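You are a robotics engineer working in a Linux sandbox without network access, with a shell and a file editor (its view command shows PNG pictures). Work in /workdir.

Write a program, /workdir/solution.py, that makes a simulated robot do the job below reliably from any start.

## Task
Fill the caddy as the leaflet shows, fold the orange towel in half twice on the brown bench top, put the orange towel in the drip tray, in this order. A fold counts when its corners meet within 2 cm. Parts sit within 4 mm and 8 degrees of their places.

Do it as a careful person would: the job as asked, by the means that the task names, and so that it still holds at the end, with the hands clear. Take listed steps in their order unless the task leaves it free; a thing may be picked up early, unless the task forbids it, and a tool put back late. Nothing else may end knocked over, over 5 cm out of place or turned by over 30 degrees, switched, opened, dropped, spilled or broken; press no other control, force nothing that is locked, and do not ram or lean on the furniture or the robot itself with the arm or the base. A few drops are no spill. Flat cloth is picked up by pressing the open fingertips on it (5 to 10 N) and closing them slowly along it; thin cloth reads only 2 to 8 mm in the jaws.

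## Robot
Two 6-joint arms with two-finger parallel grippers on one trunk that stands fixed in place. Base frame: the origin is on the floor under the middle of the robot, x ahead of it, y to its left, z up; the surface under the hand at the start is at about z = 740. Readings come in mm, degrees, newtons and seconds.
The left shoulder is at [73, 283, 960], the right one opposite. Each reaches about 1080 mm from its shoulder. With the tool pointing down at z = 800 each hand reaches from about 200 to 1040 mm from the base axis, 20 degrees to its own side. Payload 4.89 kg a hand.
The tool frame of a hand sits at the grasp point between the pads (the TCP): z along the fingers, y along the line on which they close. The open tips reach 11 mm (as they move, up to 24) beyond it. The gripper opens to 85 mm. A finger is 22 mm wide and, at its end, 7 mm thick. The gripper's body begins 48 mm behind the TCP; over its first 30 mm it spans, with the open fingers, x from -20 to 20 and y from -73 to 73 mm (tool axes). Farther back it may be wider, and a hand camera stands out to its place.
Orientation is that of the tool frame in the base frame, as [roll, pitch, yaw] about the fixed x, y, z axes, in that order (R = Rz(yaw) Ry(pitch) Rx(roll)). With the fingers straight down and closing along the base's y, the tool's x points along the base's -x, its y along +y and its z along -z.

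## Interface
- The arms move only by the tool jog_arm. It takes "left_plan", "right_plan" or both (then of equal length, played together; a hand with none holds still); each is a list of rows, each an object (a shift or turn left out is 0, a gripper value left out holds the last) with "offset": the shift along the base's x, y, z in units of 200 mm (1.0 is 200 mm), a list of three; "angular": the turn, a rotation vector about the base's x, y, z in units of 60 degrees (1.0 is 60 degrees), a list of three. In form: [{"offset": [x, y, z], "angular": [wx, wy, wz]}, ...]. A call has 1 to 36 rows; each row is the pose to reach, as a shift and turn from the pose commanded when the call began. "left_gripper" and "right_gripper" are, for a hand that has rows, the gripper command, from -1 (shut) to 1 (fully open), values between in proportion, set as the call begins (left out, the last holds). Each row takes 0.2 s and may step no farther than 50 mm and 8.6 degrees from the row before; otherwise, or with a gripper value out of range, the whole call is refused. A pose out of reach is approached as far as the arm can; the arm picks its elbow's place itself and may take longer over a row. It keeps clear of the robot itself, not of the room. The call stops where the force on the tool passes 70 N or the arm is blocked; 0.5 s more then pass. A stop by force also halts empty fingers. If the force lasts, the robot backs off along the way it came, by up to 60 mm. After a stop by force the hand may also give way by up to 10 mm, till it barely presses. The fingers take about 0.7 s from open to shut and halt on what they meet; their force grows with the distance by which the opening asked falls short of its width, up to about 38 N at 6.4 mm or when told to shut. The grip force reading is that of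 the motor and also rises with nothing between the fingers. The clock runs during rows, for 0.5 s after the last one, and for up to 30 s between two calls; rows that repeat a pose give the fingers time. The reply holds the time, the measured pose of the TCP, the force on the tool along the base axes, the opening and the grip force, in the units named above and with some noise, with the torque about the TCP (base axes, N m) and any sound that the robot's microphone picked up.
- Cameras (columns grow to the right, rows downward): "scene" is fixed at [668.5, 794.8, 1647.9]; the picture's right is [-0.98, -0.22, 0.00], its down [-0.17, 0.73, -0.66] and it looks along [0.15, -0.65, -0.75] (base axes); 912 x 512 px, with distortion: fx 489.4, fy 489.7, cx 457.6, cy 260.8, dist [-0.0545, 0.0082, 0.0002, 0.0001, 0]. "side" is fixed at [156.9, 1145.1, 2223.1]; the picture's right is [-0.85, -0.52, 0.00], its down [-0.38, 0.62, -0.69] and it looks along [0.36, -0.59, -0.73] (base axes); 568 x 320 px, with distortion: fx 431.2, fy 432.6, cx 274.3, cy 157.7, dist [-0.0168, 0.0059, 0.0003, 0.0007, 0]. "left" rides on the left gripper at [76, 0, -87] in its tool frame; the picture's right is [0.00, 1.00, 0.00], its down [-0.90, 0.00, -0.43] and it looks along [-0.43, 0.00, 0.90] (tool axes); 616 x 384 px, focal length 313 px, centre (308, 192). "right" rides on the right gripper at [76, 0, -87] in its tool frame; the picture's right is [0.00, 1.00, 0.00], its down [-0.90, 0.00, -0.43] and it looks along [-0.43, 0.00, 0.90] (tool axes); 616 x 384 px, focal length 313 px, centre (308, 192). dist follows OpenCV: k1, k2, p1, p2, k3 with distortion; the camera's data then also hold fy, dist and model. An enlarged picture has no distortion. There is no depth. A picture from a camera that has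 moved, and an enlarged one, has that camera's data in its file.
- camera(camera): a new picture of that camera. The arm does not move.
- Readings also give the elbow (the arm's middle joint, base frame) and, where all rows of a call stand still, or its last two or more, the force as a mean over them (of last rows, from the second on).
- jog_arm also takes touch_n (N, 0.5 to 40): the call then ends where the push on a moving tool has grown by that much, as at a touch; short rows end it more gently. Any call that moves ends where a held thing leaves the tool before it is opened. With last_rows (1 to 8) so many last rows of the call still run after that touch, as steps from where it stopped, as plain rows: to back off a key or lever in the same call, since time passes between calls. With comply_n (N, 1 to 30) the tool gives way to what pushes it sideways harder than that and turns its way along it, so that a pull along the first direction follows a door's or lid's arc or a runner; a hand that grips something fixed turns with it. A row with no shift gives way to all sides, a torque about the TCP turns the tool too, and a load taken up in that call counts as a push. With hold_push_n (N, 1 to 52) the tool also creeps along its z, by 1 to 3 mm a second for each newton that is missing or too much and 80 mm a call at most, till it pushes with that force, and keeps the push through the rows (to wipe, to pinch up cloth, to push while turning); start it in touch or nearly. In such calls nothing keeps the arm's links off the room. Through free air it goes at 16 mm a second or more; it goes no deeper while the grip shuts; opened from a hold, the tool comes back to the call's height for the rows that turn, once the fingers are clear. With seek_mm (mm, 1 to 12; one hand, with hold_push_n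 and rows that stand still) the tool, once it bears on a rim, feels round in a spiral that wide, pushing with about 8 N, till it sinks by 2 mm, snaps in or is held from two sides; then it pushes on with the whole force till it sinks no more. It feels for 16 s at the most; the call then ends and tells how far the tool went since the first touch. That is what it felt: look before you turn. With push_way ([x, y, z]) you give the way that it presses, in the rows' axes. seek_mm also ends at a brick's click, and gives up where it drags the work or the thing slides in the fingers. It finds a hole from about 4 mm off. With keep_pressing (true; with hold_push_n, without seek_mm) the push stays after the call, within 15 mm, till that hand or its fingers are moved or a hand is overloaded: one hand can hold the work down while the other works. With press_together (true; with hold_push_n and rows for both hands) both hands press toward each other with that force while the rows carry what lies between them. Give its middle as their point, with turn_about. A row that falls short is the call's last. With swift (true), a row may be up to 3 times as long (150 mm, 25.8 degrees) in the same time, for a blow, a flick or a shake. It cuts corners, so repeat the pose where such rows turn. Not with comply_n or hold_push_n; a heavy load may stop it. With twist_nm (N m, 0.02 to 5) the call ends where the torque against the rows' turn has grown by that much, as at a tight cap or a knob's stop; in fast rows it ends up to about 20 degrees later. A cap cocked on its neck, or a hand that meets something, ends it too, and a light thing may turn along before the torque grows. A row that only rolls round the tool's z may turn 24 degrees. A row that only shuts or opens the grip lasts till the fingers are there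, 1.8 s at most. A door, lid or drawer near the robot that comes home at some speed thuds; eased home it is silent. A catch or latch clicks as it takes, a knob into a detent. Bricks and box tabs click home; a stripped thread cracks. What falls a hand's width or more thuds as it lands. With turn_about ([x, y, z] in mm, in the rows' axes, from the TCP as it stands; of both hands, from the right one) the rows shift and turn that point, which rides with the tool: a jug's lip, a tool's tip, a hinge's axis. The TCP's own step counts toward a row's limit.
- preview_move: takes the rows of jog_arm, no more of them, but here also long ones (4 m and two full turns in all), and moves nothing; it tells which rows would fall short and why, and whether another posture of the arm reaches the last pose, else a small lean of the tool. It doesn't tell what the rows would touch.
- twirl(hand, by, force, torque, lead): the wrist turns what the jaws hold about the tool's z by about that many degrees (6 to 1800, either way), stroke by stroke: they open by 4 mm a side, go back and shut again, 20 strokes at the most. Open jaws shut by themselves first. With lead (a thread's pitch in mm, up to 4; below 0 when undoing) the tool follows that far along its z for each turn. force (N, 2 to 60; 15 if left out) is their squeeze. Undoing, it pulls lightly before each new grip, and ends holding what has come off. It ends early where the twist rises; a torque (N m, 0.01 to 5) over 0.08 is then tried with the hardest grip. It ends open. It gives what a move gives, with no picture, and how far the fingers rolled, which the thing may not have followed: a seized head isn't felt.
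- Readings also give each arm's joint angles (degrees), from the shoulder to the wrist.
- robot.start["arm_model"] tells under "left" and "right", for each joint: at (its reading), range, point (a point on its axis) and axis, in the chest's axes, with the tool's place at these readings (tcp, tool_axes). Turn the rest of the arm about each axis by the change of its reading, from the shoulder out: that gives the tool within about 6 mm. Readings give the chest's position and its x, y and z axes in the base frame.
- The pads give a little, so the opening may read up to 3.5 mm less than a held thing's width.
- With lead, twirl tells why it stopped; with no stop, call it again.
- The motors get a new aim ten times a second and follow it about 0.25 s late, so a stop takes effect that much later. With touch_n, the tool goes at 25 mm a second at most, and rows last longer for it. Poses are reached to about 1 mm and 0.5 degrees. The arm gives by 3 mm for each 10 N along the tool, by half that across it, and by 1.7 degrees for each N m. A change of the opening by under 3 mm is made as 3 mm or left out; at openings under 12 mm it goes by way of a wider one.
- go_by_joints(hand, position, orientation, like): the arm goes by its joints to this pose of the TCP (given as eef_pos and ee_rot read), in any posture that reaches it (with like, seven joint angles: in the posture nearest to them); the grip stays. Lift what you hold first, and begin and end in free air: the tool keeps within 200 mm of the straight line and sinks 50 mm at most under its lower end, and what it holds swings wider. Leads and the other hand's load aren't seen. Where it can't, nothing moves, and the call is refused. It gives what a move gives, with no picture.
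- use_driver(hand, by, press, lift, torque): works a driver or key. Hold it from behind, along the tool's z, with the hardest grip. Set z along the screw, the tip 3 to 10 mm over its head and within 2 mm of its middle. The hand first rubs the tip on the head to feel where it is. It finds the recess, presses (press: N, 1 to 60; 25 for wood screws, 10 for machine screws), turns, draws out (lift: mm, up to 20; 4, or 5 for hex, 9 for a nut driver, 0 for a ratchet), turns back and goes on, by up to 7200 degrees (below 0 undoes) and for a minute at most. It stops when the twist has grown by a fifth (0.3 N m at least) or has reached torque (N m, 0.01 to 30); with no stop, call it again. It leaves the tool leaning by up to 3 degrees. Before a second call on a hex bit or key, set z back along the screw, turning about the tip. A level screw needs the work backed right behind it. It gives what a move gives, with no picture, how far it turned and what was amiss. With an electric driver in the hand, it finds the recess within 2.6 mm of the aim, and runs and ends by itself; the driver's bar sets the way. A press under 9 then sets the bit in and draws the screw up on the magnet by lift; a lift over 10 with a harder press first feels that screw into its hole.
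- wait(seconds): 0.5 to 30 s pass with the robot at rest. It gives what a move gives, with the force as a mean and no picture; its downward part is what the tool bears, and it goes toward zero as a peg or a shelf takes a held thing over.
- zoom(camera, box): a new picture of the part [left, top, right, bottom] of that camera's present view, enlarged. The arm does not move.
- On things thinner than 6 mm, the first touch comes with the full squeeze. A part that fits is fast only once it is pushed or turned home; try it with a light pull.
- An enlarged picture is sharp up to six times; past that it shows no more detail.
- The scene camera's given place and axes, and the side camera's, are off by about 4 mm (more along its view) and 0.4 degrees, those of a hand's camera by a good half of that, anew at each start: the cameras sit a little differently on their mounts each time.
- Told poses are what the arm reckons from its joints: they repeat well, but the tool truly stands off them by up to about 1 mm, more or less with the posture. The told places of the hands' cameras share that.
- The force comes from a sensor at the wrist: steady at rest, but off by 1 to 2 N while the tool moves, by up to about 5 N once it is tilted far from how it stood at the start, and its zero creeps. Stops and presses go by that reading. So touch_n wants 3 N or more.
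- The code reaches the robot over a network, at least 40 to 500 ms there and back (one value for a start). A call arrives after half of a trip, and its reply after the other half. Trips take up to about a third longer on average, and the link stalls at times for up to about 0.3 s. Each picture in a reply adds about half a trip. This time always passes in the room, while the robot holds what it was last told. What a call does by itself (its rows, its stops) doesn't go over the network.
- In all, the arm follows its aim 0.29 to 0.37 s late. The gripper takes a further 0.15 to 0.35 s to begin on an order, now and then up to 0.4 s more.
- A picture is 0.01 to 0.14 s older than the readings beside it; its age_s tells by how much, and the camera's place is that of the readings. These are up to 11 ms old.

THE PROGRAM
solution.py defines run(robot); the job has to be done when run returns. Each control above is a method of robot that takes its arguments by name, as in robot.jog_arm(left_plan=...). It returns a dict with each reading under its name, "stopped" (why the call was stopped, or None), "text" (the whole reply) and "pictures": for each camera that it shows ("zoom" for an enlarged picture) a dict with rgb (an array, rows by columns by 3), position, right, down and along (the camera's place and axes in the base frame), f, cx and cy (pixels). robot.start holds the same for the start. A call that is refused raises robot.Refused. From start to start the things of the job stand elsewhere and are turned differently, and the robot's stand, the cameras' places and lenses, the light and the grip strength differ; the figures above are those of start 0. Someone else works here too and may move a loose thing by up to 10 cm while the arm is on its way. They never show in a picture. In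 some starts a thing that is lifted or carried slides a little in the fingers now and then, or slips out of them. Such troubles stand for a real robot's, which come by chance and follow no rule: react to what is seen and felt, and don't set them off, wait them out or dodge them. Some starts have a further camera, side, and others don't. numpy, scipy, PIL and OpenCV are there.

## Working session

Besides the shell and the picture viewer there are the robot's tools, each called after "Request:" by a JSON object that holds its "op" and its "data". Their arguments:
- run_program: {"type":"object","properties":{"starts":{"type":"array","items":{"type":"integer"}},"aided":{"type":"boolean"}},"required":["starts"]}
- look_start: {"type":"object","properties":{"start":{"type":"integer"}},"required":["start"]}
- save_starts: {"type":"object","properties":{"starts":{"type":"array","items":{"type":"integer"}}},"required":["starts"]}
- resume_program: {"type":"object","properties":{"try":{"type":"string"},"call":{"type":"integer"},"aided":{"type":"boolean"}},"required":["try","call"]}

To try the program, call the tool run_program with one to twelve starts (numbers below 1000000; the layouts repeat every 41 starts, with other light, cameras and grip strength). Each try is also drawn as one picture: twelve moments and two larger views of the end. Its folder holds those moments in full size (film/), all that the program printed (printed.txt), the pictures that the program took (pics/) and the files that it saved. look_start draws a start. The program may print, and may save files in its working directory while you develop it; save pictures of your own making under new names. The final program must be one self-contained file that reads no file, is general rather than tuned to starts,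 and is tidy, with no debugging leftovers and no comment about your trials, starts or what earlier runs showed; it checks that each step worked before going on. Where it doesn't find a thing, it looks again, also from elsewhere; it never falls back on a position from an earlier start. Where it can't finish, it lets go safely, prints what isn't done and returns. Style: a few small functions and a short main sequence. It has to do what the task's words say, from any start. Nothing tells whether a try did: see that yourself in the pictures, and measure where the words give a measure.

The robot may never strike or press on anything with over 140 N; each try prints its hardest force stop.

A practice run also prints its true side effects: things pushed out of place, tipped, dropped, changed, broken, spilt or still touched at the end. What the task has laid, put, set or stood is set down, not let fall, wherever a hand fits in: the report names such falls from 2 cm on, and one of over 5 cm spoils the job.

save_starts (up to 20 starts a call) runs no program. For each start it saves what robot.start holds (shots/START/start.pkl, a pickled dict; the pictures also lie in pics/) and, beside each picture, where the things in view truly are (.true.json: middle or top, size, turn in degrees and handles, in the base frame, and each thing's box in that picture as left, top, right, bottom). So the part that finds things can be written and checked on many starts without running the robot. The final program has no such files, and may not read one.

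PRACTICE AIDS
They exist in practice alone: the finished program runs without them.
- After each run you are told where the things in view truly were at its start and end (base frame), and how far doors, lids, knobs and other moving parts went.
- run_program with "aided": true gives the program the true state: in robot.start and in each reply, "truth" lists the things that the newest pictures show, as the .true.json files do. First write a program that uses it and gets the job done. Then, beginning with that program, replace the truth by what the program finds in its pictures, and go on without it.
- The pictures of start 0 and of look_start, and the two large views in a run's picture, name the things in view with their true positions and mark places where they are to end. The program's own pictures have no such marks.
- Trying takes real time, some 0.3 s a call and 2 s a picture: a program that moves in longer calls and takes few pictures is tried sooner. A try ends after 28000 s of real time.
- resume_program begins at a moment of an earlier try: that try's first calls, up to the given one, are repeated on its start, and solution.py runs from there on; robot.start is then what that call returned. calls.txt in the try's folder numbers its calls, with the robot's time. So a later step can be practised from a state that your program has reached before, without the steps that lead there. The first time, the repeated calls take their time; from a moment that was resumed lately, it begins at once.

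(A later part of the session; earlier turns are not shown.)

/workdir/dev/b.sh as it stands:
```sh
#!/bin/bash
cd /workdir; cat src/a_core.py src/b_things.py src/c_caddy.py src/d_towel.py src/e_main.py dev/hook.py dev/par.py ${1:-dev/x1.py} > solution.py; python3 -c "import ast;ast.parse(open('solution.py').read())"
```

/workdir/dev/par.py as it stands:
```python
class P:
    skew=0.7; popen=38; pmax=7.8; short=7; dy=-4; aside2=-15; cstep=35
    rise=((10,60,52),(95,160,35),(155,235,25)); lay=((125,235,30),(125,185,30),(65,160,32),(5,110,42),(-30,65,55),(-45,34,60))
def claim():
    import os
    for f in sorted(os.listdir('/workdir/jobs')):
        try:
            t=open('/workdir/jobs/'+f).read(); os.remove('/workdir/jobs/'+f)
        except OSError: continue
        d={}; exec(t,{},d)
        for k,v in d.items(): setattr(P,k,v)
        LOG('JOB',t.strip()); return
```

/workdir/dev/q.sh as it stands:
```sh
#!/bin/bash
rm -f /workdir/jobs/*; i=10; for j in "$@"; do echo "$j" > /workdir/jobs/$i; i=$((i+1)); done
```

```bash
cd /workdir && cat src/b_things.py src/c_caddy.py; cat dev/x1.py dev/x2.py dev/hook.py dev/ts.py
```

```text
# ---------------------------------------------------------------- rigid things and how they are found

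# A layer is a disc (diameter) or a box (length, width), with its heights, colour and own offset.
Layer = namedtuple("Layer", "shape low high colour offset", defaults=[(0, 0)])
# period: turn after which it looks the same (0: any). hold: (layer gripped, height of the fingertips).
Thing = namedtuple("Thing", "name layers period pocket hold", defaults=[None, None])

SLATE, FOAM, HOLE = (80, 79, 77), (198, 91, 55), (62, 52, 35)
RED, YELLOW, GREEN, BLUE = (190, 62, 51), (210, 165, 42), (61, 108, 70), (60, 100, 165)
BLACK, WHITE, STEEL, BRASS = (53, 51, 48), (232, 224, 200), (150, 141, 128), (138, 110, 50)
BEIGE, INK, FLANGE, CHROME = (168, 144, 102), (128, 104, 40), (115, 92, 32), (182, 176, 163)
SHADE = np.array([0.7, 0.6, 0.5])
CADDY_TOP, POCKET_FLOOR = BENCH + 16, BENCH + 10


def tabs(low, high):
    return [Layer((5.5, 1.3), low, high, BRASS, (0, side)) for side in (-5, 5)]


# In the order of the leaflet. Each pocket is given in the caddy's axes, x away from the reader of its labels.
PARTS = [
    Thing("blanking cap", [Layer(28.8, 0, 17.5, RED), Layer(25.5, 17.5, 20, RED)],
          0, Layer(32, 13, 13, FOAM, (49, -32.5)), (0, 8.5)),
    Thing("grease tub", [Layer(37, 0, 28, YELLOW), Layer(41, 28, 37, YELLOW),
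                         Layer((5.6, 24), 37, 37, INK, (4.7, 0)), Layer((5, 8), 37, 37, INK, (-4.2, 3.7)),
                         Layer((5, 3.6), 37, 37, INK, (-5.6, -5.8))],
          360, Layer(41, 13, 13, FOAM, (49, 32.5)), (1, 19)),
    Thing("mains filter", [Layer(25.3, 46, 46, CHROME), Layer(21.3, 46, 46, BLACK), *tabs(46, 54)],
          180, Layer(28, 13, 13, FOAM, (49, 97.5)), (0, 22)),
    Thing("thermostat", [Layer(31.5, 0, 5, FLANGE), Layer(24.8, 5, 21.7, GREEN), *tabs(21.7, 30)],
          180, Layer(35, 13, 13, FOAM, (-29.5, 32.5)), (1, 9)),
    Thing("sealed bearing", [Layer(47, 0, 14, STEEL), Layer(38.5, 14, 14, RED), Layer(27, 14, 14, STEEL),
                             Layer(19, 14, 14, HOLE)],
          0, Layer(50, 13, 13, FOAM, (-29.5, 97.5)), (0, 7)),
    Thing("door catch", [Layer((25.5, 49.5), 0, 21, BLACK), Layer((15.5, 23.5), 21, 28, WHITE),
                         Layer((3.4, 13.5), 28, 28, BLACK)],
          180, Layer((29, 53), 13, 13, FOAM, (49, -97.5)), (0, 10)),
    Thing("motor brush", [Layer((16, 40), 0, 14, BEIGE), Layer((8, 23), 14, 22, BRASS), Layer((5, 20), 22, 28, BLACK)],
          180, Layer((19, 43), 13, 13, FOAM, (-29.5, -97.5)), (0, 7.5)),
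    Thing("tape reel", [Layer(54.6, 0, 17, BLUE), Layer(47, 17, 17, WHITE), Layer(24, 17, 17, HOLE)],
          0, Layer(58, 13, 13, FOAM, (-29.5, -32.5)), (0, 8)),
]


def caddy_with(parts):
    """The caddy with these parts in their pockets."""
    layers = [Layer((160, 270), 0, CADDY_TOP - BENCH, SLATE)] + [part.pocket for part in PARTS if part not in parts]
    rise = POCKET_FLOOR - BENCH
    layers += [Layer(shape, low + rise, high + rise, colour, np.add(offset, part.pocket.offset))
               for part in parts for shape, low, high, colour, offset in part.layers]
    return Thing("caddy", layers, 360)


def outline(layer):
    if np.isscalar(layer.shape):
        angles = np.linspace(0, 2 * np.pi, 40, endpoint=False)
        return np.c_[np.cos(angles), np.sin(angles)] * layer.shape / 2 + layer.offset
    return np.array([[-1, -1], [1, -1], [1, 1], [-1, 1]]) * layer.shape / 2 + layer.offset


def radius(thing):
    return max(np.linalg.norm(outline(layer), axis=1).max() for layer in thing.layers)


def palette(thing):
    return np.array([WOOD] + [c for layer in thing.layers for c in (layer.colour * SHADE, layer.colour)], "f4")


def paint(thing, place, project, size):
    """A map of the thing's faces, numbered as in its palette."""
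    faces = np.zeros(size, "u1")
    for number, layer in enumerate(thing.layers):
        xy = placed(place, outline(layer))
        foot, top = [np.round(project(xy, z) * 16).astype("i4") for z in (layer.low, layer.high)]
        if layer.high > layer.low:
            cv2.fillConvexPoly(faces, cv2.convexHull(np.r_[foot, top]), 2 * number + 1, shift=4)
        cv2.fillConvexPoly(faces, top, 2 * number + 2, shift=4)
    return faces


def descend(cost, start, steps):
    best, lowest = np.array(start, float), cost(start)
    for scale in 1, 0.5, 0.25:
        moves = [sign * scale * move for move in np.diag(steps) if move.any() for sign in (1, -1)]
        for _ in range(12):
            value, index = min((cost(best + move), i) for i, move in enumerate(moves))
            if value >= lowest:
                break
            best, lowest = best + moves[index], value
    return best


def fit(eye, thing, place, floor=BENCH):
    """Refine a place; also returns how unlike the thing the picture is there (0 alike, 1 bare ground)."""
    scale = eye.focal / np.linalg.norm(eye.origin - [*place[:2], floor])
    gain = np.clip(scale, 45 / radius(thing), 90 / radius(thing)) / scale
    rim = np.vstack([eye.pixel(placed(place, outline(layer)), floor + z)
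                     for layer in thing.layers for z in (layer.low, layer.high)])
    low = np.maximum(rim.min(0) - 7 * scale, 0).astype(int)
    high = np.minimum(rim.max(0) + 7 * scale, eye.rgb.shape[1::-1]).astype(int)
    if (high - low).min() < 8:
        return place, np.inf
    window = cv2.GaussianBlur(eye.rgb[low[1]:high[1], low[0]:high[0]], (0, 0), 0.6 / min(gain, 1))
    window = tones(cv2.resize(window, None, fx=gain, fy=gain))

    def faces(at):
        return paint(thing, at, lambda xy, z: (eye.pixel(xy, floor + z) - low + 0.5) * gain - 0.5, window.shape[:2])

    def around(at, margin):
        return cv2.distanceTransform((faces(at) == 0).astype("u1"), cv2.DIST_L2, 3) < margin * scale * gain

    def unevenness(at):
        numbers = faces(at)[near]
        return -sum((np.bincount(numbers, tone) ** 2 / np.maximum(np.bincount(numbers), 1)).sum() for tone in seen.T)

    def unlikeness(at):
        numbers = faces(at)
        expected = tones(cv2.GaussianBlur(palette(thing)[numbers], (0, 0), max(gain, 1))[near])
        error, on_thing = seen - expected, numbers[near] > 0
        error[:, 2] -= np.clip(np.median(error[:, 2]), -0.25, 0.25)
        share = (error ** 2).sum(1) / max(expected.var(0).sum(), 1e-3)
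        return np.minimum(share, np.where(on_thing, 3, 0.8)).mean()

    turn = min(4, 60 / radius(thing)) if thing.period else 0
    for cost, margin, steps in (unlikeness, 5, [2, 2, turn]), (unevenness, 3, [0.4, 0.4, turn / 2]):
        near = around(place, margin)
        if near.sum() < 50:
            return place, np.inf
        seen = window[near]
        if cost is unevenness and thing.period and np.isscalar(thing.layers[0].shape):
            place = min(([*place[:2], yaw] for yaw in np.arange(0, thing.period, 6)), key=unlikeness)
        place = descend(cost, place, steps)
    return np.array([*place[:2], wrap(place[2], thing.period or 360)]), unlikeness(place)


def search(eye, thing, middle, half, floor=BENCH):
    """The best place for a thing within an area, and how unlike it the picture is there."""
    cell = max(1.5, radius(thing) / 40)
    span = int((radius(thing) + 4) / cell)
    heights = np.repeat([layer.high for layer in thing.layers], 2)
    levels = floor + np.round(np.r_[heights[0], heights] / (2 * cell)) * 2 * cell
    plans = {level: eye.plan((*middle, 0), np.add(half, span * cell), level, cell) for level in levels}
    views = {level: tones(cv2.GaussianBlur(view, (0, 0), 0.7)) for level, (view, _) in plans.items()}
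    colours, errors = tones(palette(thing)), []
    yaws = [0] if np.isscalar(thing.layers[0].shape) else np.arange(0, thing.period, 6)
    for yaw in yaws:
        top = paint(thing, (0, 0, yaw), lambda xy, z: xy[:, ::-1] / cell + span, (2 * span + 1,) * 2)
        weight = np.where(top > 0, 1, 0.3 * cv2.dilate(np.sign(top), np.ones((5, 5))))
        weight = (weight / np.bincount(top.ravel())[top] ** 0.25).astype("f4")
        errors.append(sum(cv2.matchTemplate(view, colours[top], cv2.TM_SQDIFF, mask=weight * (levels[top] == level))
                          for level, view in views.items()))
    errors, grid, results = np.array(errors), plans[levels[0]][1][span:-span, span:-span], []
    for _ in range(6):
        turn, row, column = np.unravel_index(errors.argmin(), errors.shape)
        results.append(fit(eye, thing, (*grid[row, column], yaws[turn]), floor))
        errors[:, np.linalg.norm(grid - grid[row, column], axis=-1) < radius(thing) / 2] = np.inf
        if results[-1][1] < 0.42:
            break
    return min(results, key=lambda result: result[1])

# ---------------------------------------------------------------- finding the caddy and its parts

SURE, LIKELY = 0.58, 0.75
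POCKET_LEVEL = (CADDY_TOP + POCKET_FLOOR) / 2
CLEAR_OF_FINGERS = [116, 10, 500, 250]


def overlook(middle, height):
    """The pose from which a hand's camera sees the bench around a point."""
    lean = np.clip((middle[0] - 820) / 12, 0, 25)
    return tips_at([middle[0] + 48 - height * (0.25 + lean / 55), middle[1], BENCH + height], 0, lean)


def pocket_place(caddy, part):
    return np.array([*placed(caddy, part.pocket.offset), caddy[2]])


def find_caddy(arms, seated, last=None):
    middles = [(730, 370), (730, 520), (730, 200), (880, 370), (730, 0)]
    for middle in middles if last is None else [last[:2]] + middles:
        eye = arms.look(LEFT, overlook(middle, 240), grip=85)
        place, unlike = search(eye, caddy_with(seated), middle, (110, 130))
        if unlike < SURE:
            return place
    raise Trouble("the caddy was not found")


def floor_under(part, xy, caddy):
    if np.linalg.norm(xy - pocket_place(caddy, part)[:2]) < 10:
        return POCKET_FLOOR
    return CADDY_TOP if (np.abs(local(caddy, xy)) < (80, 135)).all() else BENCH


def find_parts(arms, parts, caddy):
    """(part, place, floor) of the loose parts in sight, looking round until the first of them is among these."""
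    best = {}
    for middle in (940, 370), caddy[:2], (900, 170), (900, 540), (720, 170), (720, 540):
        eye = arms.look(LEFT, overlook(middle, 320), CLEAR_OF_FINGERS, grip=85)
        for part in parts:
            if part.name in best and best[part.name][0] < SURE:
                continue
            place, unlike = search(eye, part, middle, (170, 250))
            floor = floor_under(part, place[:2], caddy)
            if floor > BENCH:
                place, unlike = search(eye, part, place[:2], (15, 15), floor)
            if unlike < best.get(part.name, [LIKELY])[0]:
                best[part.name] = unlike, (part, place, floor)
        if best.get(parts[0].name, [np.inf])[0] < SURE:
            break
    if parts[0].name not in best:
        raise Trouble(f"the {parts[0].name} was not found standing anywhere")
    return [best[part.name][1] for part in parts if part.name in best]


def pocket_middle(eye, part, place):
    """The xy of the middle of a part's pocket, or None unless it shows whole and empty near that place."""
    view, grid = eye.plan(place, (36, 36), POCKET_LEVEL, 0.4)
    red = view @ [1, -0.5, -0.5]
    _, blobs = cv2.connectedComponents((red > 0.4 * np.median(red[80:101, 80:101])).astype("u1"))
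    blob = blobs == blobs[90, 90]
    whole = 0.65 < blob.sum() * 0.4 ** 2 / cv2.contourArea(outline(part.pocket).astype("f4")) < 1.1
    return grid[blob].mean(0) if whole and blobs[90, 90] else None


def calibrate(arms, caddy):
    """Work out how the left camera sits on its mount, from several views of the pockets."""
    sightings = []
    for shift, heading, lean in ((-25, 0, 140), 0, 0), ((0, 190, 250), -90, 22), ((-10, 0, 280), 0, 0), ((0, 20, 250), 90, -10):
        arms.go(LEFT, tips_at(np.add([*caddy[:2], BENCH], shift), heading, lean), rest=1)
        picture = arms.picture(LEFT)
        eye = Eye(picture)
        middles = {part.pocket.offset: pocket_middle(eye, part, pocket_place(caddy, part)) for part in PARTS}
        seen = [(picture, offset, eye.pixel(xy, POCKET_LEVEL)) for offset, xy in middles.items() if xy is not None]
        if len(seen) < 4:
            return False
        sightings += seen

    def errors(values):
        misses = [Eye(picture, values[:6]).point(pixel, POCKET_LEVEL) - placed(values[6:], offset)
                  for picture, offset, pixel in sightings]
        return np.r_[np.ravel(misses) / 0.3, values[:3] / 2.5, values[3:6] / 0.25]

    result = least_squares(errors, np.r_[np.zeros(6), caddy], loss="soft_l1")
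    if result.fun.std() > 2:
        return False
    arms.correction[LEFT] = result.x[:6]
    return True


# ---------------------------------------------------------------- planning a part's move

# heading: of the hand against the part. height: of the fingertips over the part's foot.
Grasp = namedtuple("Grasp", "heading lean width opening height")
HOVER = UP * 75


def grasp_pose(grasp, place, floor):
    """The hand's pose when it holds a part that stands at a place."""
    return tips_at([*place[:2], floor + grasp.height], place[2] + grasp.heading, grasp.lean, opening=grasp.width)


def hand_points(pose, opening):
    """Points on the fingers and the camera."""
    profile = [(0, 7, 11), (8, 14, 11), (38, 14, 11), (48, 33, 14), (70, 40, 20)]
    fingers = [(x * breadth, side * (opening / 2 + y * thickness), tip_reach(opening) - height)
               for height, thickness, breadth in profile for x, y, side in product((-1, 0, 1), (0, 1), (-1, 1))]
    return pose[0] + pose[1].apply(fingers + list(product((62, 98), (-15, 15), [-80])))


def gaps(points, things):
    """How far points lie beside and above each solid layer of the things, given as (thing, place, floor)."""
    beside, above = [], []
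    for thing, place, floor in things:
        for layer in thing.layers[:3]:
            half, rounding = (0, layer.shape / 2) if np.isscalar(layer.shape) else (np.divide(layer.shape, 2), 0)
            outside = np.maximum(np.abs(local(place, points[..., :2]) - layer.offset) - half, 0)
            beside.append(np.linalg.norm(outside, axis=-1) - rounding)
            above.append(points[..., 2] - floor - layer.high)
    return np.array(beside), np.array(above)


def choose_grasp(part, place, floor, goal, others):
    """The grasp with most room at both ends, leaning no more than the reach demands."""
    shape, options = part.layers[part.hold[0]].shape, []
    if np.isscalar(shape):
        sides = [(heading - place[2], shape) for heading in range(-105, 106, 15)]
    else:
        sides = [(0, shape[1]), (90, shape[0]), (-90, shape[0]), (180, shape[1])]
    for (heading, width), lean, spare in product(sides, range(0, 40, 5), (16, 9)):
        grasp = Grasp(heading, lean, width, width + spare, part.hold[1] + 8 * np.sin(np.radians(lean)))
        poses = grasp_pose(grasp, place, floor), grasp_pose(grasp, goal, POCKET_FLOOR)
        turns = [abs(wrap(end[2] + heading)) for end in (place, goal)]
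        if max(turns) < 140 and in_reach(LEFT, poses[0]) and in_reach(LEFT, shifted(poses[0], HOVER)):
            points = np.vstack([hand_points(pose, grasp.opening) for pose in poses])
            room = np.maximum(*gaps(points, others)).min(initial=12)
            options.append((lean / 4 + turns[0] / 60 + (16 - spare) / 2 + width / 10 - room, grasp))
    if not options:
        raise Trouble(f"the {part.name} is out of reach")
    return min(options)[1]


def choose_route(part, grasp, place, goal, caddy, others):
    """Poses that carry a part low over the bench and the caddy, round tall things rather than over them."""
    detours = [[]] + [[(x, y)] for x, y in product((-30, 120), (-190, -65, 65, 190))]
    detours += [[(120, y), (-30, y)] for y in (-190, 190)]
    foot, routes = np.vstack([outline(part.layers[0]), [0, 0]]), []
    for detour in detours:
        corners = np.array([place[:2], *[placed(caddy, corner) for corner in detour], goal[:2]])
        way = np.r_[0, np.linalg.norm(np.diff(corners, axis=0), axis=1).cumsum()] + np.arange(len(corners)) / 1000
        marks = np.linspace(0, way[-1], int(way[-1] / 16) + 2)
        stops = np.c_[np.interp(marks, way, corners[:, 0]), np.interp(marks, way, corners[:, 1]),
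                      np.linspace(place[2], goal[2], len(marks))]
        points = np.array([np.vstack([hand_points(grasp_pose(grasp, stop, 0), grasp.width),
                                      np.c_[placed(stop, foot), np.zeros(len(foot))]]) for stop in stops])
        beside, above = gaps(points, others + [(caddy_with([]), caddy, BENCH)])
        levels = maximum_filter1d(np.where(beside < 10, -above, BENCH).max(axis=(0, 2), initial=BENCH), 3) + 11
        routes.append((((levels - BENCH) ** 2).sum(), [grasp_pose(grasp, *stop) for stop in zip(stops, levels)]))
    return min(routes, key=lambda route: route[0])[1]


# ---------------------------------------------------------------- filling the caddy

TAPS = [(0, 0), (1.8, 0), (-1.8, 0), (0.9, 1.6), (-0.9, -1.6), (-0.9, 1.6), (0.9, -1.6),
        (3.6, 0), (-3.6, 0), (5.4, 0), (-5.4, 0), (2.7, 1.6), (-2.7, -1.6), (-2.7, 1.6), (2.7, -1.6)]


def turned_near(part, place, yaw):
    """The same place, with the one of the part's equivalent yaws that is nearest to a given one."""
    return np.array([*place[:2], yaw + (wrap(place[2] - yaw, part.period) if part.period else 0)])


def close_up(arms, part, grasp, place, floor):
    """An enlarged picture of a place from just above, with the hand turned as for the grasp."""
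    position, rotation = shifted(grasp_pose(grasp, place, floor), HOVER)
    height = max(layer.high for layer in part.layers)
    ray = rotation.inv().apply([*place[:2], floor + height / 2] - position) - [76, 0, -87]
    scale = 313 / (ray @ [-0.43, 0, 0.9])
    middle = np.array([308, 192]) + scale * np.array([ray[1], ray @ [-0.9, 0, -0.43]])
    half = np.array([1.6, 1]) * scale * (radius(part) + height / 4 + 12)
    box = np.clip(np.r_[middle - half, middle + half], 0, [616, 384] * 2)
    return arms.look(LEFT, (position, rotation), [int(side) for side in box], grip=max(grasp.opening, 60))


def inspect(arms, part, grasp, place, floor):
    """The exact place of a part that is expected at a place, or None if it is not there."""
    found, unlike = search(close_up(arms, part, grasp, place, floor), part, place[:2], (12, 12), floor)
    return turned_near(part, found, place[2]) if unlike < LIKELY + (floor > BENCH) * 0.2 else None


def pick(arms, part, grasp, place, floor):
    """Close the fingers on a part; True if they then have its width between them."""
    pose = grasp_pose(grasp, place, floor)
    above = max(layer.high for layer in part.layers) - grasp.height + 10
    arms.go(LEFT, shifted(pose, UP * above), grip=grasp.opening, rest=2)
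    if not arms.go(LEFT, pose, step=8, touch_n=8, rest=1) and arms.pose(LEFT)[0][2] > pose[0][2] + 3:
        return False
    arms.stay([LEFT], grip=0)
    return abs(arms.opening(LEFT) - grasp.width) < 5


def insert(arms, grasp, goal):
    """Lower the held part into its pocket, tapping round for it if the part stops on the rim."""
    seat = grasp_pose(grasp, goal, POCKET_FLOOR)
    axes, heights = about("z", goal[2] + grasp.heading), []

    def tap(miss):
        aim = shifted(seat, axes.apply([*miss, 0]))
        clear = shifted(arms.pose(LEFT), UP * 9 * bool(heights))
        arms.go(LEFT, clear, shifted(aim, UP * (max(heights + [5]) + 8)), rest=1)
        arms.go(LEFT, shifted(aim, -UP * 3), step=2, touch_n=4)
        heights.append(arms.pose(LEFT)[0][2] - seat[0][2])

    for miss in TAPS:
        tap(miss)
        if heights[-1] < max(2.5, max(heights) - 4) or arms.opening(LEFT) < grasp.width - 5:
            return
        if heights[-1] > min(heights) + 4:
            break
    tap(TAPS[np.argmin(heights)])


def stow(arms, part, caddy, seated):
    """One try at moving a part into its pocket; True if it is then seen to sit there."""
    (_, place, floor), *others = find_parts(arms, PARTS[PARTS.index(part):], caddy)
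    others += [(other, pocket_place(caddy, other), POCKET_FLOOR) for other in seated]
    goal = pocket_place(caddy, part)
    place = turned_near(part, place, goal[2])
    grasp = choose_grasp(part, place, floor, goal, others)
    middle = pocket_middle(close_up(arms, part, grasp, goal, POCKET_FLOOR), part, goal)
    if middle is not None:
        goal[:2] = middle
    elif floor == BENCH:
        return False
    for _ in range(3):
        expected, place = place, inspect(arms, part, grasp, place, floor)
        if place is None:
            return False
        if (np.abs(place - expected) < (5, 5, 12)).all():
            break
        grasp = choose_grasp(part, place, floor, goal, others)
    route = choose_route(part, grasp, place, goal, caddy, others)
    carried = pick(arms, part, grasp, place, floor) and arms.go(LEFT, *route, step=20)
    if carried:
        insert(arms, grasp, goal)
    arms.stay([LEFT], 3, grip=grasp.width + 9)
    arms.go(LEFT, shifted(arms.pose(LEFT), HOVER))
    seen = inspect(arms, part, grasp, goal, POCKET_FLOOR) if carried else None
    return seen is not None and np.hypot(*(seen - goal)[:2]) < 3 and abs(seen[2] - goal[2]) < 6.5


def fill_caddy(arms):
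    """Seat the parts in the order of the leaflet; returns what could not be done."""
    caddy, seated, undone = find_caddy(arms, []), [], []
    if not calibrate(arms, caddy):
        calibrate(arms, find_caddy(arms, []))
    for part in PARTS:
        try:
            for _ in range(5):
                caddy = find_caddy(arms, seated, caddy)
                if stow(arms, part, caddy, seated):
                    seated.append(part)
                    break
            else:
                raise Trouble(f"the {part.name} is not seen to sit in its pocket")
        except Trouble as trouble:
            undone.append(str(trouble))
            let_go(arms)
    arms.go(LEFT, overlook(caddy[:2], 300))
    return undone

_run=run
def run(robot):
    claim(); _run(robot)
_run=run
def fill_caddy(arms):
    calibrate(arms,find_caddy(arms,[])); arms.go(LEFT,overlook((710,370),300)); return []
def run(robot):
    claim(); _run(robot)


def _f(v):
    if isinstance(v,Thing): return v.name
    if isinstance(v,Shape): return {300:'FLAT',154:'STRIP',157:'STACK',230:'TRAY'}[v.sides[0]]
    if isinstance(v,(tuple,list,np.ndarray)): return '['+' '.join(_f(x) for x in v)+']'
    if isinstance(v,(float,np.floating)): return f'{v:.2f}' if abs(v)<1 else f'{v:.0f}' if abs(v)>20 else f'{v:.1f}'
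    return str(v)
_LOG=open('log.txt','w')
def LOG(*a): print(*[_f(x) for x in a],file=_LOG,flush=True)
SC={}
def spread(C): return round(max(np.linalg.norm((a-c)[:2]) for a in C for c in C),1)
def tell(tag,r):
    for t in r.get('truth',[]):
        if t['name']=='drip': SC['tray']=np.array([*t['top'][:2],t['yaw']+90])
    for t in r.get('truth',[]):
        if 'towel' in t['name']:
            C=np.array(t['own_corners']); LOG('   TRUE',tag,C.astype(int),'top',t['top_z'],*(['spread',spread(C)] if spread(C)<100 else [])); return C
_play=Arms.play
def play(self,rows,grip=None,**o):
    ok=_play(self,rows,grip,**o); r=self.reading
    for ln in r['text'].split('\n'):
        if 'as much as was asked' not in ln and 'stops so far' not in ln and 'touch' not in ln and not any(ln.startswith(k) for k in('time','left_','right_','chest','left joints','right joints')): LOG('    #',r['time'],ln[:160])
    if grip==0: LOG('grip',*[self.opening(h) for h in rows[0]])
    if 'touch_n' in o: LOG('  touch',self.pose(list(rows[0])[0])[0])
    return ok
Arms.play=play
def _picture(self,hand,box=None,_p=Arms.picture):
    class R:
        def zoom(s,**k):
            r=rob.zoom(**k)
            if SC.get('on'): tell('',r)
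            return r
        def camera(s,**k):
            r=rob.camera(**k)
            if SC.get('on'): tell('',r)
            return r
    rob=self.robot; self.robot=R()
    try: return _p(self,hand,box)
    finally: self.robot=rob
Arms.picture=_picture
def _wrap(name,pre=None,post=None):
    f=globals()[name]
    def g(*a,**k):
        if pre: LOG(*pre(*a,**k))
        try: r=f(*a,**k)
        except Trouble as t:
            if not hasattr(t,'seen'): t.seen=1; LOG('!',name,t)
            raise
        if post: LOG(*post(r,*a,**k))
        return r
    globals()[name]=g
def _on(*a): SC['on']=1; return ['@towel']
_wrap('find_caddy',post=lambda r,*a:['caddy',r])
_wrap('calibrate',post=lambda r,a,c:['calibrate',r,a.correction[LEFT]])
_wrap('stow',lambda a,p,*x:['=====',p.name,a.reading['time']],lambda r,*a:['stowed',r])
_wrap('find_parts',post=lambda r,*a:['parts',*['%s@%.0f,%.0f'%(p.name[-4:],*x[:2]) for p,x,f in r]])
_wrap('choose_grasp',post=lambda r,*a:['grasp',list(r)])
_wrap('inspect',post=lambda r,a,p,g,pl,fl:['inspect',r,None if r is None else r-pl])
_wrap('pick',post=lambda r,*a:['pick',r])
_wrap('front_edge',_on,lambda r,a:['edge',r])
_wrap('find_towel',post=lambda r,a:['towel',r[0],*r[1]])
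_wrap('find_end',post=lambda r,a,s,e,d=330:['end' if d==330 else 'lower',r])
_wrap('find_tray',post=lambda r,a:['tray',r[0],SC.get('tray',r[0])-r[0],*(r[1] or [])])
_wrap('patch',post=lambda r,e,c,m,z,**k:['  follow',*(r or [None])[1:]] if k else ['']) if 0 else None
_wrap('follow_tray',post=lambda r,a,p:['followed',r-p])
_wrap('smooth',lambda *a:['@smooth'])
_wrap('first_fold',post=lambda *a:['@fold1'])
_wrap('turn_strip',post=lambda *a:['@turned'])
_wrap('second_fold',post=lambda *a:['@fold2'])
_wrap('carry_to_tray',post=lambda *a:['@laid'])
_wrap('fold_towel'); _wrap('put_in_tray')
_patch=patch
def patch(*a,**k):
    r=_patch(*a,**k)
    if 'bridge' in k: LOG('  follow',*(r or [0,None])[1:])
    return r
def _seats(r,arms):
    if 'truth' not in arms.robot.start: return ['filled',r]
    T={t['name']:t for t in arms.robot.camera(camera=LEFT)['truth']}; c=T['spares caddy']; c=np.array([*c['centre'][:2],c['yaw']+90]); out=['seats caddy',c]
    for p in PARTS:
        t=T.get(p.name)
        out.append(p.name[-4:]+':'+('?' if not t else '%.1f,%.0f,%d%s'%(np.hypot(*(t['centre'][:2]-pocket_place(c,p)[:2])),wrap(t['yaw']+90-c[2],p.period) if p.period else 0,t['foot_top_z'][0]-750,'T%d'%t['tilt'] if t['tilt'] else '')))
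    return out
_wrap('fill_caddy',post=_seats)
import sys,glob,re,numpy as np,os
os.chdir('/workdir')
Ns=sys.argv[1:] or [sorted(os.listdir('runs'))[-1][:3]]
def C(l): return np.array([float(x) for x in re.findall(r'-?\d+',l[l.index('[['):l.index(']]')])]).reshape(4,3)
def f(v): return '%d,%d'%tuple(np.round(v[:2]))
def rot(v,a): a=np.radians(a); return np.array([v[0]*np.cos(a)+v[1]*np.sin(a),-v[0]*np.sin(a)+v[1]*np.cos(a)])
def sp(c): return max(np.linalg.norm((a-b)[:2]) for a in c for b in c)
def rel(c,a=0): return ' '.join(f(rot(x-c[0],a)) for x in c[1:])+' (%.0f)'%sp(c)
for N in Ns:
  for d in sorted(glob.glob(f'runs/{N}_*'),key=lambda d:int(d.split('start')[1])):
    L=open(d+'/log.txt').read().split('\n'); out=[]; job=''; a=0; on=0
    def nxt(i,k='TRUE'):
        for l in L[i:]:
            if k in l: return l
    for i,l in enumerate(L):
        try:
            if l.startswith('JOB'): job=l[4:]
            elif l.startswith('@towel'): on=1
            elif l.startswith('seats'): out.append(l[12:]+'\n   ')
            elif l.startswith('stowed False'): out.append('retry:'+[x for x in L[:i] if x.startswith('=====')][-1].split()[2])
            elif l.startswith('@fold1') and nxt(i): c=C(nxt(i)); out.append('F1 '+f(c[0]-c[1])+' '+f(c[3]-c[2]))
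            elif l.startswith('grip') and on: out.append('g'+l[5:].replace(' ','/'))
            elif l.startswith('end'): out.append('e')
            elif l.startswith('@fold2') and nxt(i): out.append('| F2 '+rel(C(nxt(i))))
            elif l.startswith('tray '): a=float(l.split(']')[0].split()[-1])
            elif l.startswith('@laid') and nxt(i): out.append('| TR '+rel(C(nxt(i)),a)+' top'+nxt(i).split('top')[1].split()[0])
            elif l.startswith('followed') and l!='followed [0.00 0.00 0.00]': out.append(l)
            elif l.startswith('    #') or l.startswith('!'): out.append('{'+l.strip()[:90]+'}')
        except Exception as e: out.append('?')
    p=[l for l in open(d+'/printed.txt').read().split('\n') if l.startswith('Not done') or 'Error' in l]
    print(d[5:],job,*out,*p)
```

View /workdir/start0/pics/000_scene.png

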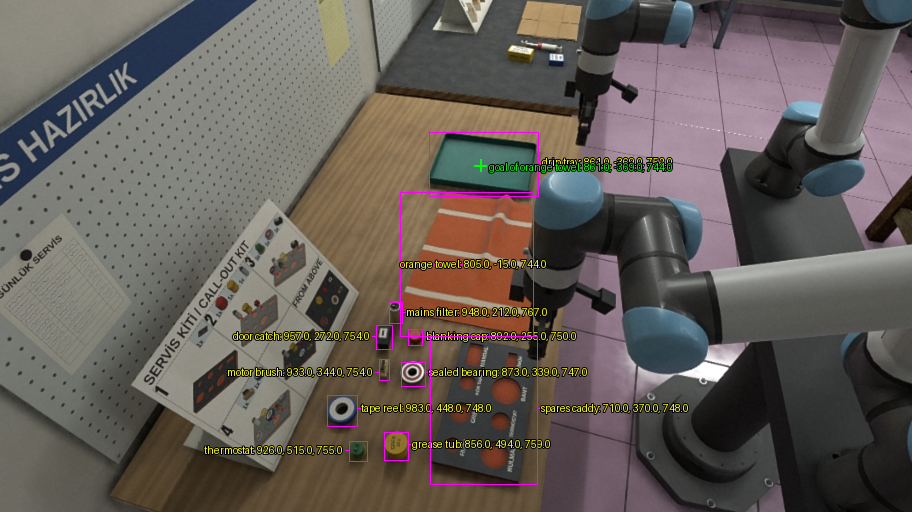

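```bash
cd /workdir && python3 dev/ts.py 094 096 | cut -c1-330
```

```text
094_start14  g4.4/4.4 F1 0,0 -3,-1 e g5.5 | F2 -2,3 -11,5 -7,1 (12) e e g9.9 | TR -5,4 -5,5 7,-3 (15) top780
094_start15  g3.3/4.1 F1 4,-9 3,-6 e g5.2 | F2 4,4 -12,4 1,2 (16) e e e g9.2 | TR 2,3 -2,3 16,-2 (18) top789
094_start16  g4.3/4.9 F1 3,-3 -3,-3 e g5.9 | F2 0,2 -10,5 0,-2 (12) e e g10.5 | TR -5,4 -6,5 9,-5 (17) top786
094_start17  g4.4/4.4 F1 1,-1 -2,-1 e g5.5 | F2 -1,4 -11,6 0,-1 (13) e e g9.9 | TR -5,3 -5,3 11,-6 (18) top776
094_start18  g4.1/4.1 F1 1,0 -2,0 e g5.1 | F2 -4,6 -11,7 -9,2 (13) e e g8.9 | TR -6,8 -6,6 6,-5 (17) top779
094_start19  g4.0/4.4 F1 -1,-1 -2,-1 e g4.8 | F2 -2,9 -10,11 -5,2 (15) e e g9.2 | TR -6,10 -6,10 9,-2 (19) top780
094_start20  g4.8/4.5 F1 2,-6 -3,-5 e g5.3 | F2 1,-1 -10,3 -1,-4 (12) e e g10.1 | TR 1,-1 -2,1 13,-6 (17) top772
094_start21  g4.4/4.4 F1 0,0 -3,-1 e g5.2 | F2 -2,5 -10,11 -5,4 (15) e e g9.6 | TR -4,5 -4,7 7,1 (13) top777
094_start22  g4.5/4.5 F1 -1,0 -2,0 e g5.7 | F2 -3,5 -11,10 -8,2 (15) e e g10.5 | TR -7,4 -7,7 3,0 (13) top777
094_start23  g4.5/4.5 F1 -1,0 -2,0 e g5.9 | F2 -2,4 -11,8 -3,1 (14) e e g10.5 | TR -5,4 -5,7 8,0 (15) top778
096_start82 v='B';lay=((125,235,30),(120,190,30),(45,165,34),(-15,112,45),(-42,64,56),(-52,34,60)) g4.3/4.3 F1 0,-1 -2,-2 e g5.7 | F2 -1,3 -12,6 -6,0 (13) e e g9.7 | TR -4,3 -5,6 13,-5 (21) top775
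096_start83 v='B';lay=((125,235,30),(120,190,30),(45,165,34),(-15,112,45),(-42,64,56),(-52,34,60)) g4.4/4.4 F1 0,-1 -2,-2 e g5.6 | F2 -2,3 -10,8 -3,0 (13) e e g9.6 | TR 17,-4 6,2 21,-7 (22) top782
096_start84 v='B';lay=((125,235,30),(120,190,30),(45,165,34),(-15,112,45),(-42,64,56),(-52,34,60)) g4.8/4.5 F1 1,-3 -3,-2 e g5.1 | F2 -1,3 -10,10 -4,2 (14) e e g9.6 | TR -5,3 -6,11 14,-1 (22) top781
096_start85 v='B';lay=((125,235,30),(120,190,30),(45,165,34),(-15,112,45),(-42,64,56),(-52,34,60)) g4.4/3.9 F1 1,-1 -1,-2 e g5.3 | F2 0,2 -10,5 -1,-2 (11) e e g9.2 | TR -4,3 -5,7 15,-4 (22) top775
096_start86 v='B';lay=((125,235,30),(120,190,30),(45,165,34),(-15,112,45),(-42,64,56),(-52,34,60)) g4.5/4.5 F1 1,-1 -2,-2 e g5.5 | F2 -1,4 -11,7 -4,1 (13) e e g9.5 | TR -1,6 3,4 18,-8 (23) top776
096_start87 v='A';rise=((10,60,55),(95,160,42),(150,235,36));lay=((110,235,40),(110,178,40),(45,150,43),(-10,105,50),(-35,62,57),(-45,34,60)) g4.1/4.1 F1 -2,1 -2,0 e e g5.2 | F2 -4,6 -11,10 -6,1 (15) e e g9.6 | TR -9,9 -9,12 7,1 (19) top781
096_start88 v='B';lay=((125,235,30),(120,190,30),(45,165,34),(-15,112,45),(-42,64,56),(-52,34,60)) g4.3/4.0 F1 0,-1 -3,-1 e g5.3 | F2 -2,5 -10,9 -3,2 (13) e e g9.6 | TR 18,-2 9,2 22,-6 (22) top780
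096_start89 v='A';rise=((10,60,55),(95,160,42),(150,235,36));lay=((110,235,40),(110,178,40),(45,150,43),(-10,105,50),(-35,62,57),(-45,34,60)) g4.3/4.0 F1 0,-4 0,-3 e g4.7 | F2 -1,4 -9,5 1,2 (10) e e g8.6 | TR -7,4 -5,4 12,-2 (19) top786
096_start90 v='A';rise=((10,60,55),(95,160,42),(150,235,36));lay=((110,235,40),(110,178,40),(45,150,43),(-10,105,50),(-35,62,57),(-45,34,60)) g4.5/3.9 F1 -1,0 -2,-2 e g5.1 | F2 -1,3 -11,8 -2,2 (14) e e g8.7 | TR 14,-2 1,2 14,-4 (15) top785
096_start91 v='A';rise=((10,60,55),(95,160,42),(150,235,36));lay=((110,235,40),(110,178,40),(45,150,43),(-10,105,50),(-35,62,57),(-45,34,60)) g4.0/4.0 F1 1,-1 -4,-1 e g5.3 | F2 -1,4 -12,7 -6,2 (14) e e g8.9 | TR 12,-1 2,2 14,-7 (16) top786
096_start92 v='A';rise=((10,60,55),(95,160,42),(150,235,36));lay=((110,235,40),(110,178,40),(45,150,43),(-10,105,50),(-35,62,57),(-45,34,60)) g4.0/4.0 F1 1,-1 -3,-1 e g5.3 | F2 -3,8 -12,9 -9,4 (15) e e g9.3 | TR -8,8 -9,8 4,-1 (16) top779
096_start93 v='A';rise=((10,60,55),(95,160,42),(150,235,36));lay=((110,235,40),(110,178,40),(45,150,43),(-10,105,50),(-35,62,57),(-45,34,60)) g4.3/4.3 F1 -1,-1 -1,-2 e g5.2 | F2 -1,5 -8,10 0,2 (13) e e g9.7 | TR -7,7 -5,10 12,-1 (20) top781
```

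```bash
cd /workdir && cat dev/opt.py; grep -h "^JOB" runs/0[7-9]*/log.txt | grep -o "skew=[-0-9.]*" | sort | uniq -c; ls runs | sed 's/_.*//' | uniq -c | tail -22
```

```text
import sys,glob,re,numpy as np,subprocess
def load(Ns):
    out=subprocess.run(['python3','dev/ts.py',*Ns],capture_output=True,text=True).stdout
    R=[]
    for m in re.finditer(r'F2 (\S+) (\S+) (\S+) .*TR (\S+) (\S+) (\S+) ',out):
        v=np.array([[float(x) for x in g.split(',')] for g in m.groups()])
        R.append([np.r_[[[0,0]],v[:3]],np.r_[[[0,0]],v[3:]]])
    return np.array(R)
def sp(c): return np.linalg.norm(c[...,:,None,:]-c[...,None,:,:],axis=-1).max((-1,-2))
if __name__=='__main__':
  for grp in sys.argv[1:]:
    R=load(grp.split(','))
    print(grp,len(R),'bench',R[:,0,1:].mean(0).round(1).tolist(),'sd',R[:,0,1:].std(0).round(1).tolist(),'\n  tray',R[:,1,1:].mean(0).round(1).tolist(),'sd',R[:,1,1:].std(0).round(1).tolist())
    for dy in -2,0,2,4:
        row=[]
        for dx in 2,0,-2,-4,-6,-8:
            Q=R.copy(); Q[:,:,2:]+=(dx,dy); s=sp(Q); row.append('%d,%d: %4.1f/%4.1f %4.1f/%4.1f'%(dx,dy,s[:,0].mean(),s[:,0].max(),s[:,1].mean(),s[:,1].max()))
        print(' | '.join(row))
      1 075
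      1 076
      1 077
      1 078
      1 079
      1 080
      1 081
      1 082
      1 083
      1 084
      1 085
      1 086
      1 087
      1 088
      1 089
      1 090
      1 091
      1 092
      1 093
     10 094
     10 095
     12 096
```

```bash
cd /workdir && dev/b.sh dev/x2.py && C="lay=((112,235,30),(112,185,30),(57,155,32),(2,105,42),(-27,62,55),(-40,34,60))" && dev/q.sh "v='S';skew=1.5" "v='C';$C" "v='CS';skew=1.5;$C" "v='S';skew=1.5" "v='C';$C" "v='CS';skew=1.5;$C" "v='S';skew=1.5" "v='C';$C" "v='CS';skew=1.5;$C" "v='S';skew=1.5" "v='C';$C" "v='CS';skew=1.5;$C"; ls jobs | wc -l
```

```text
12
```

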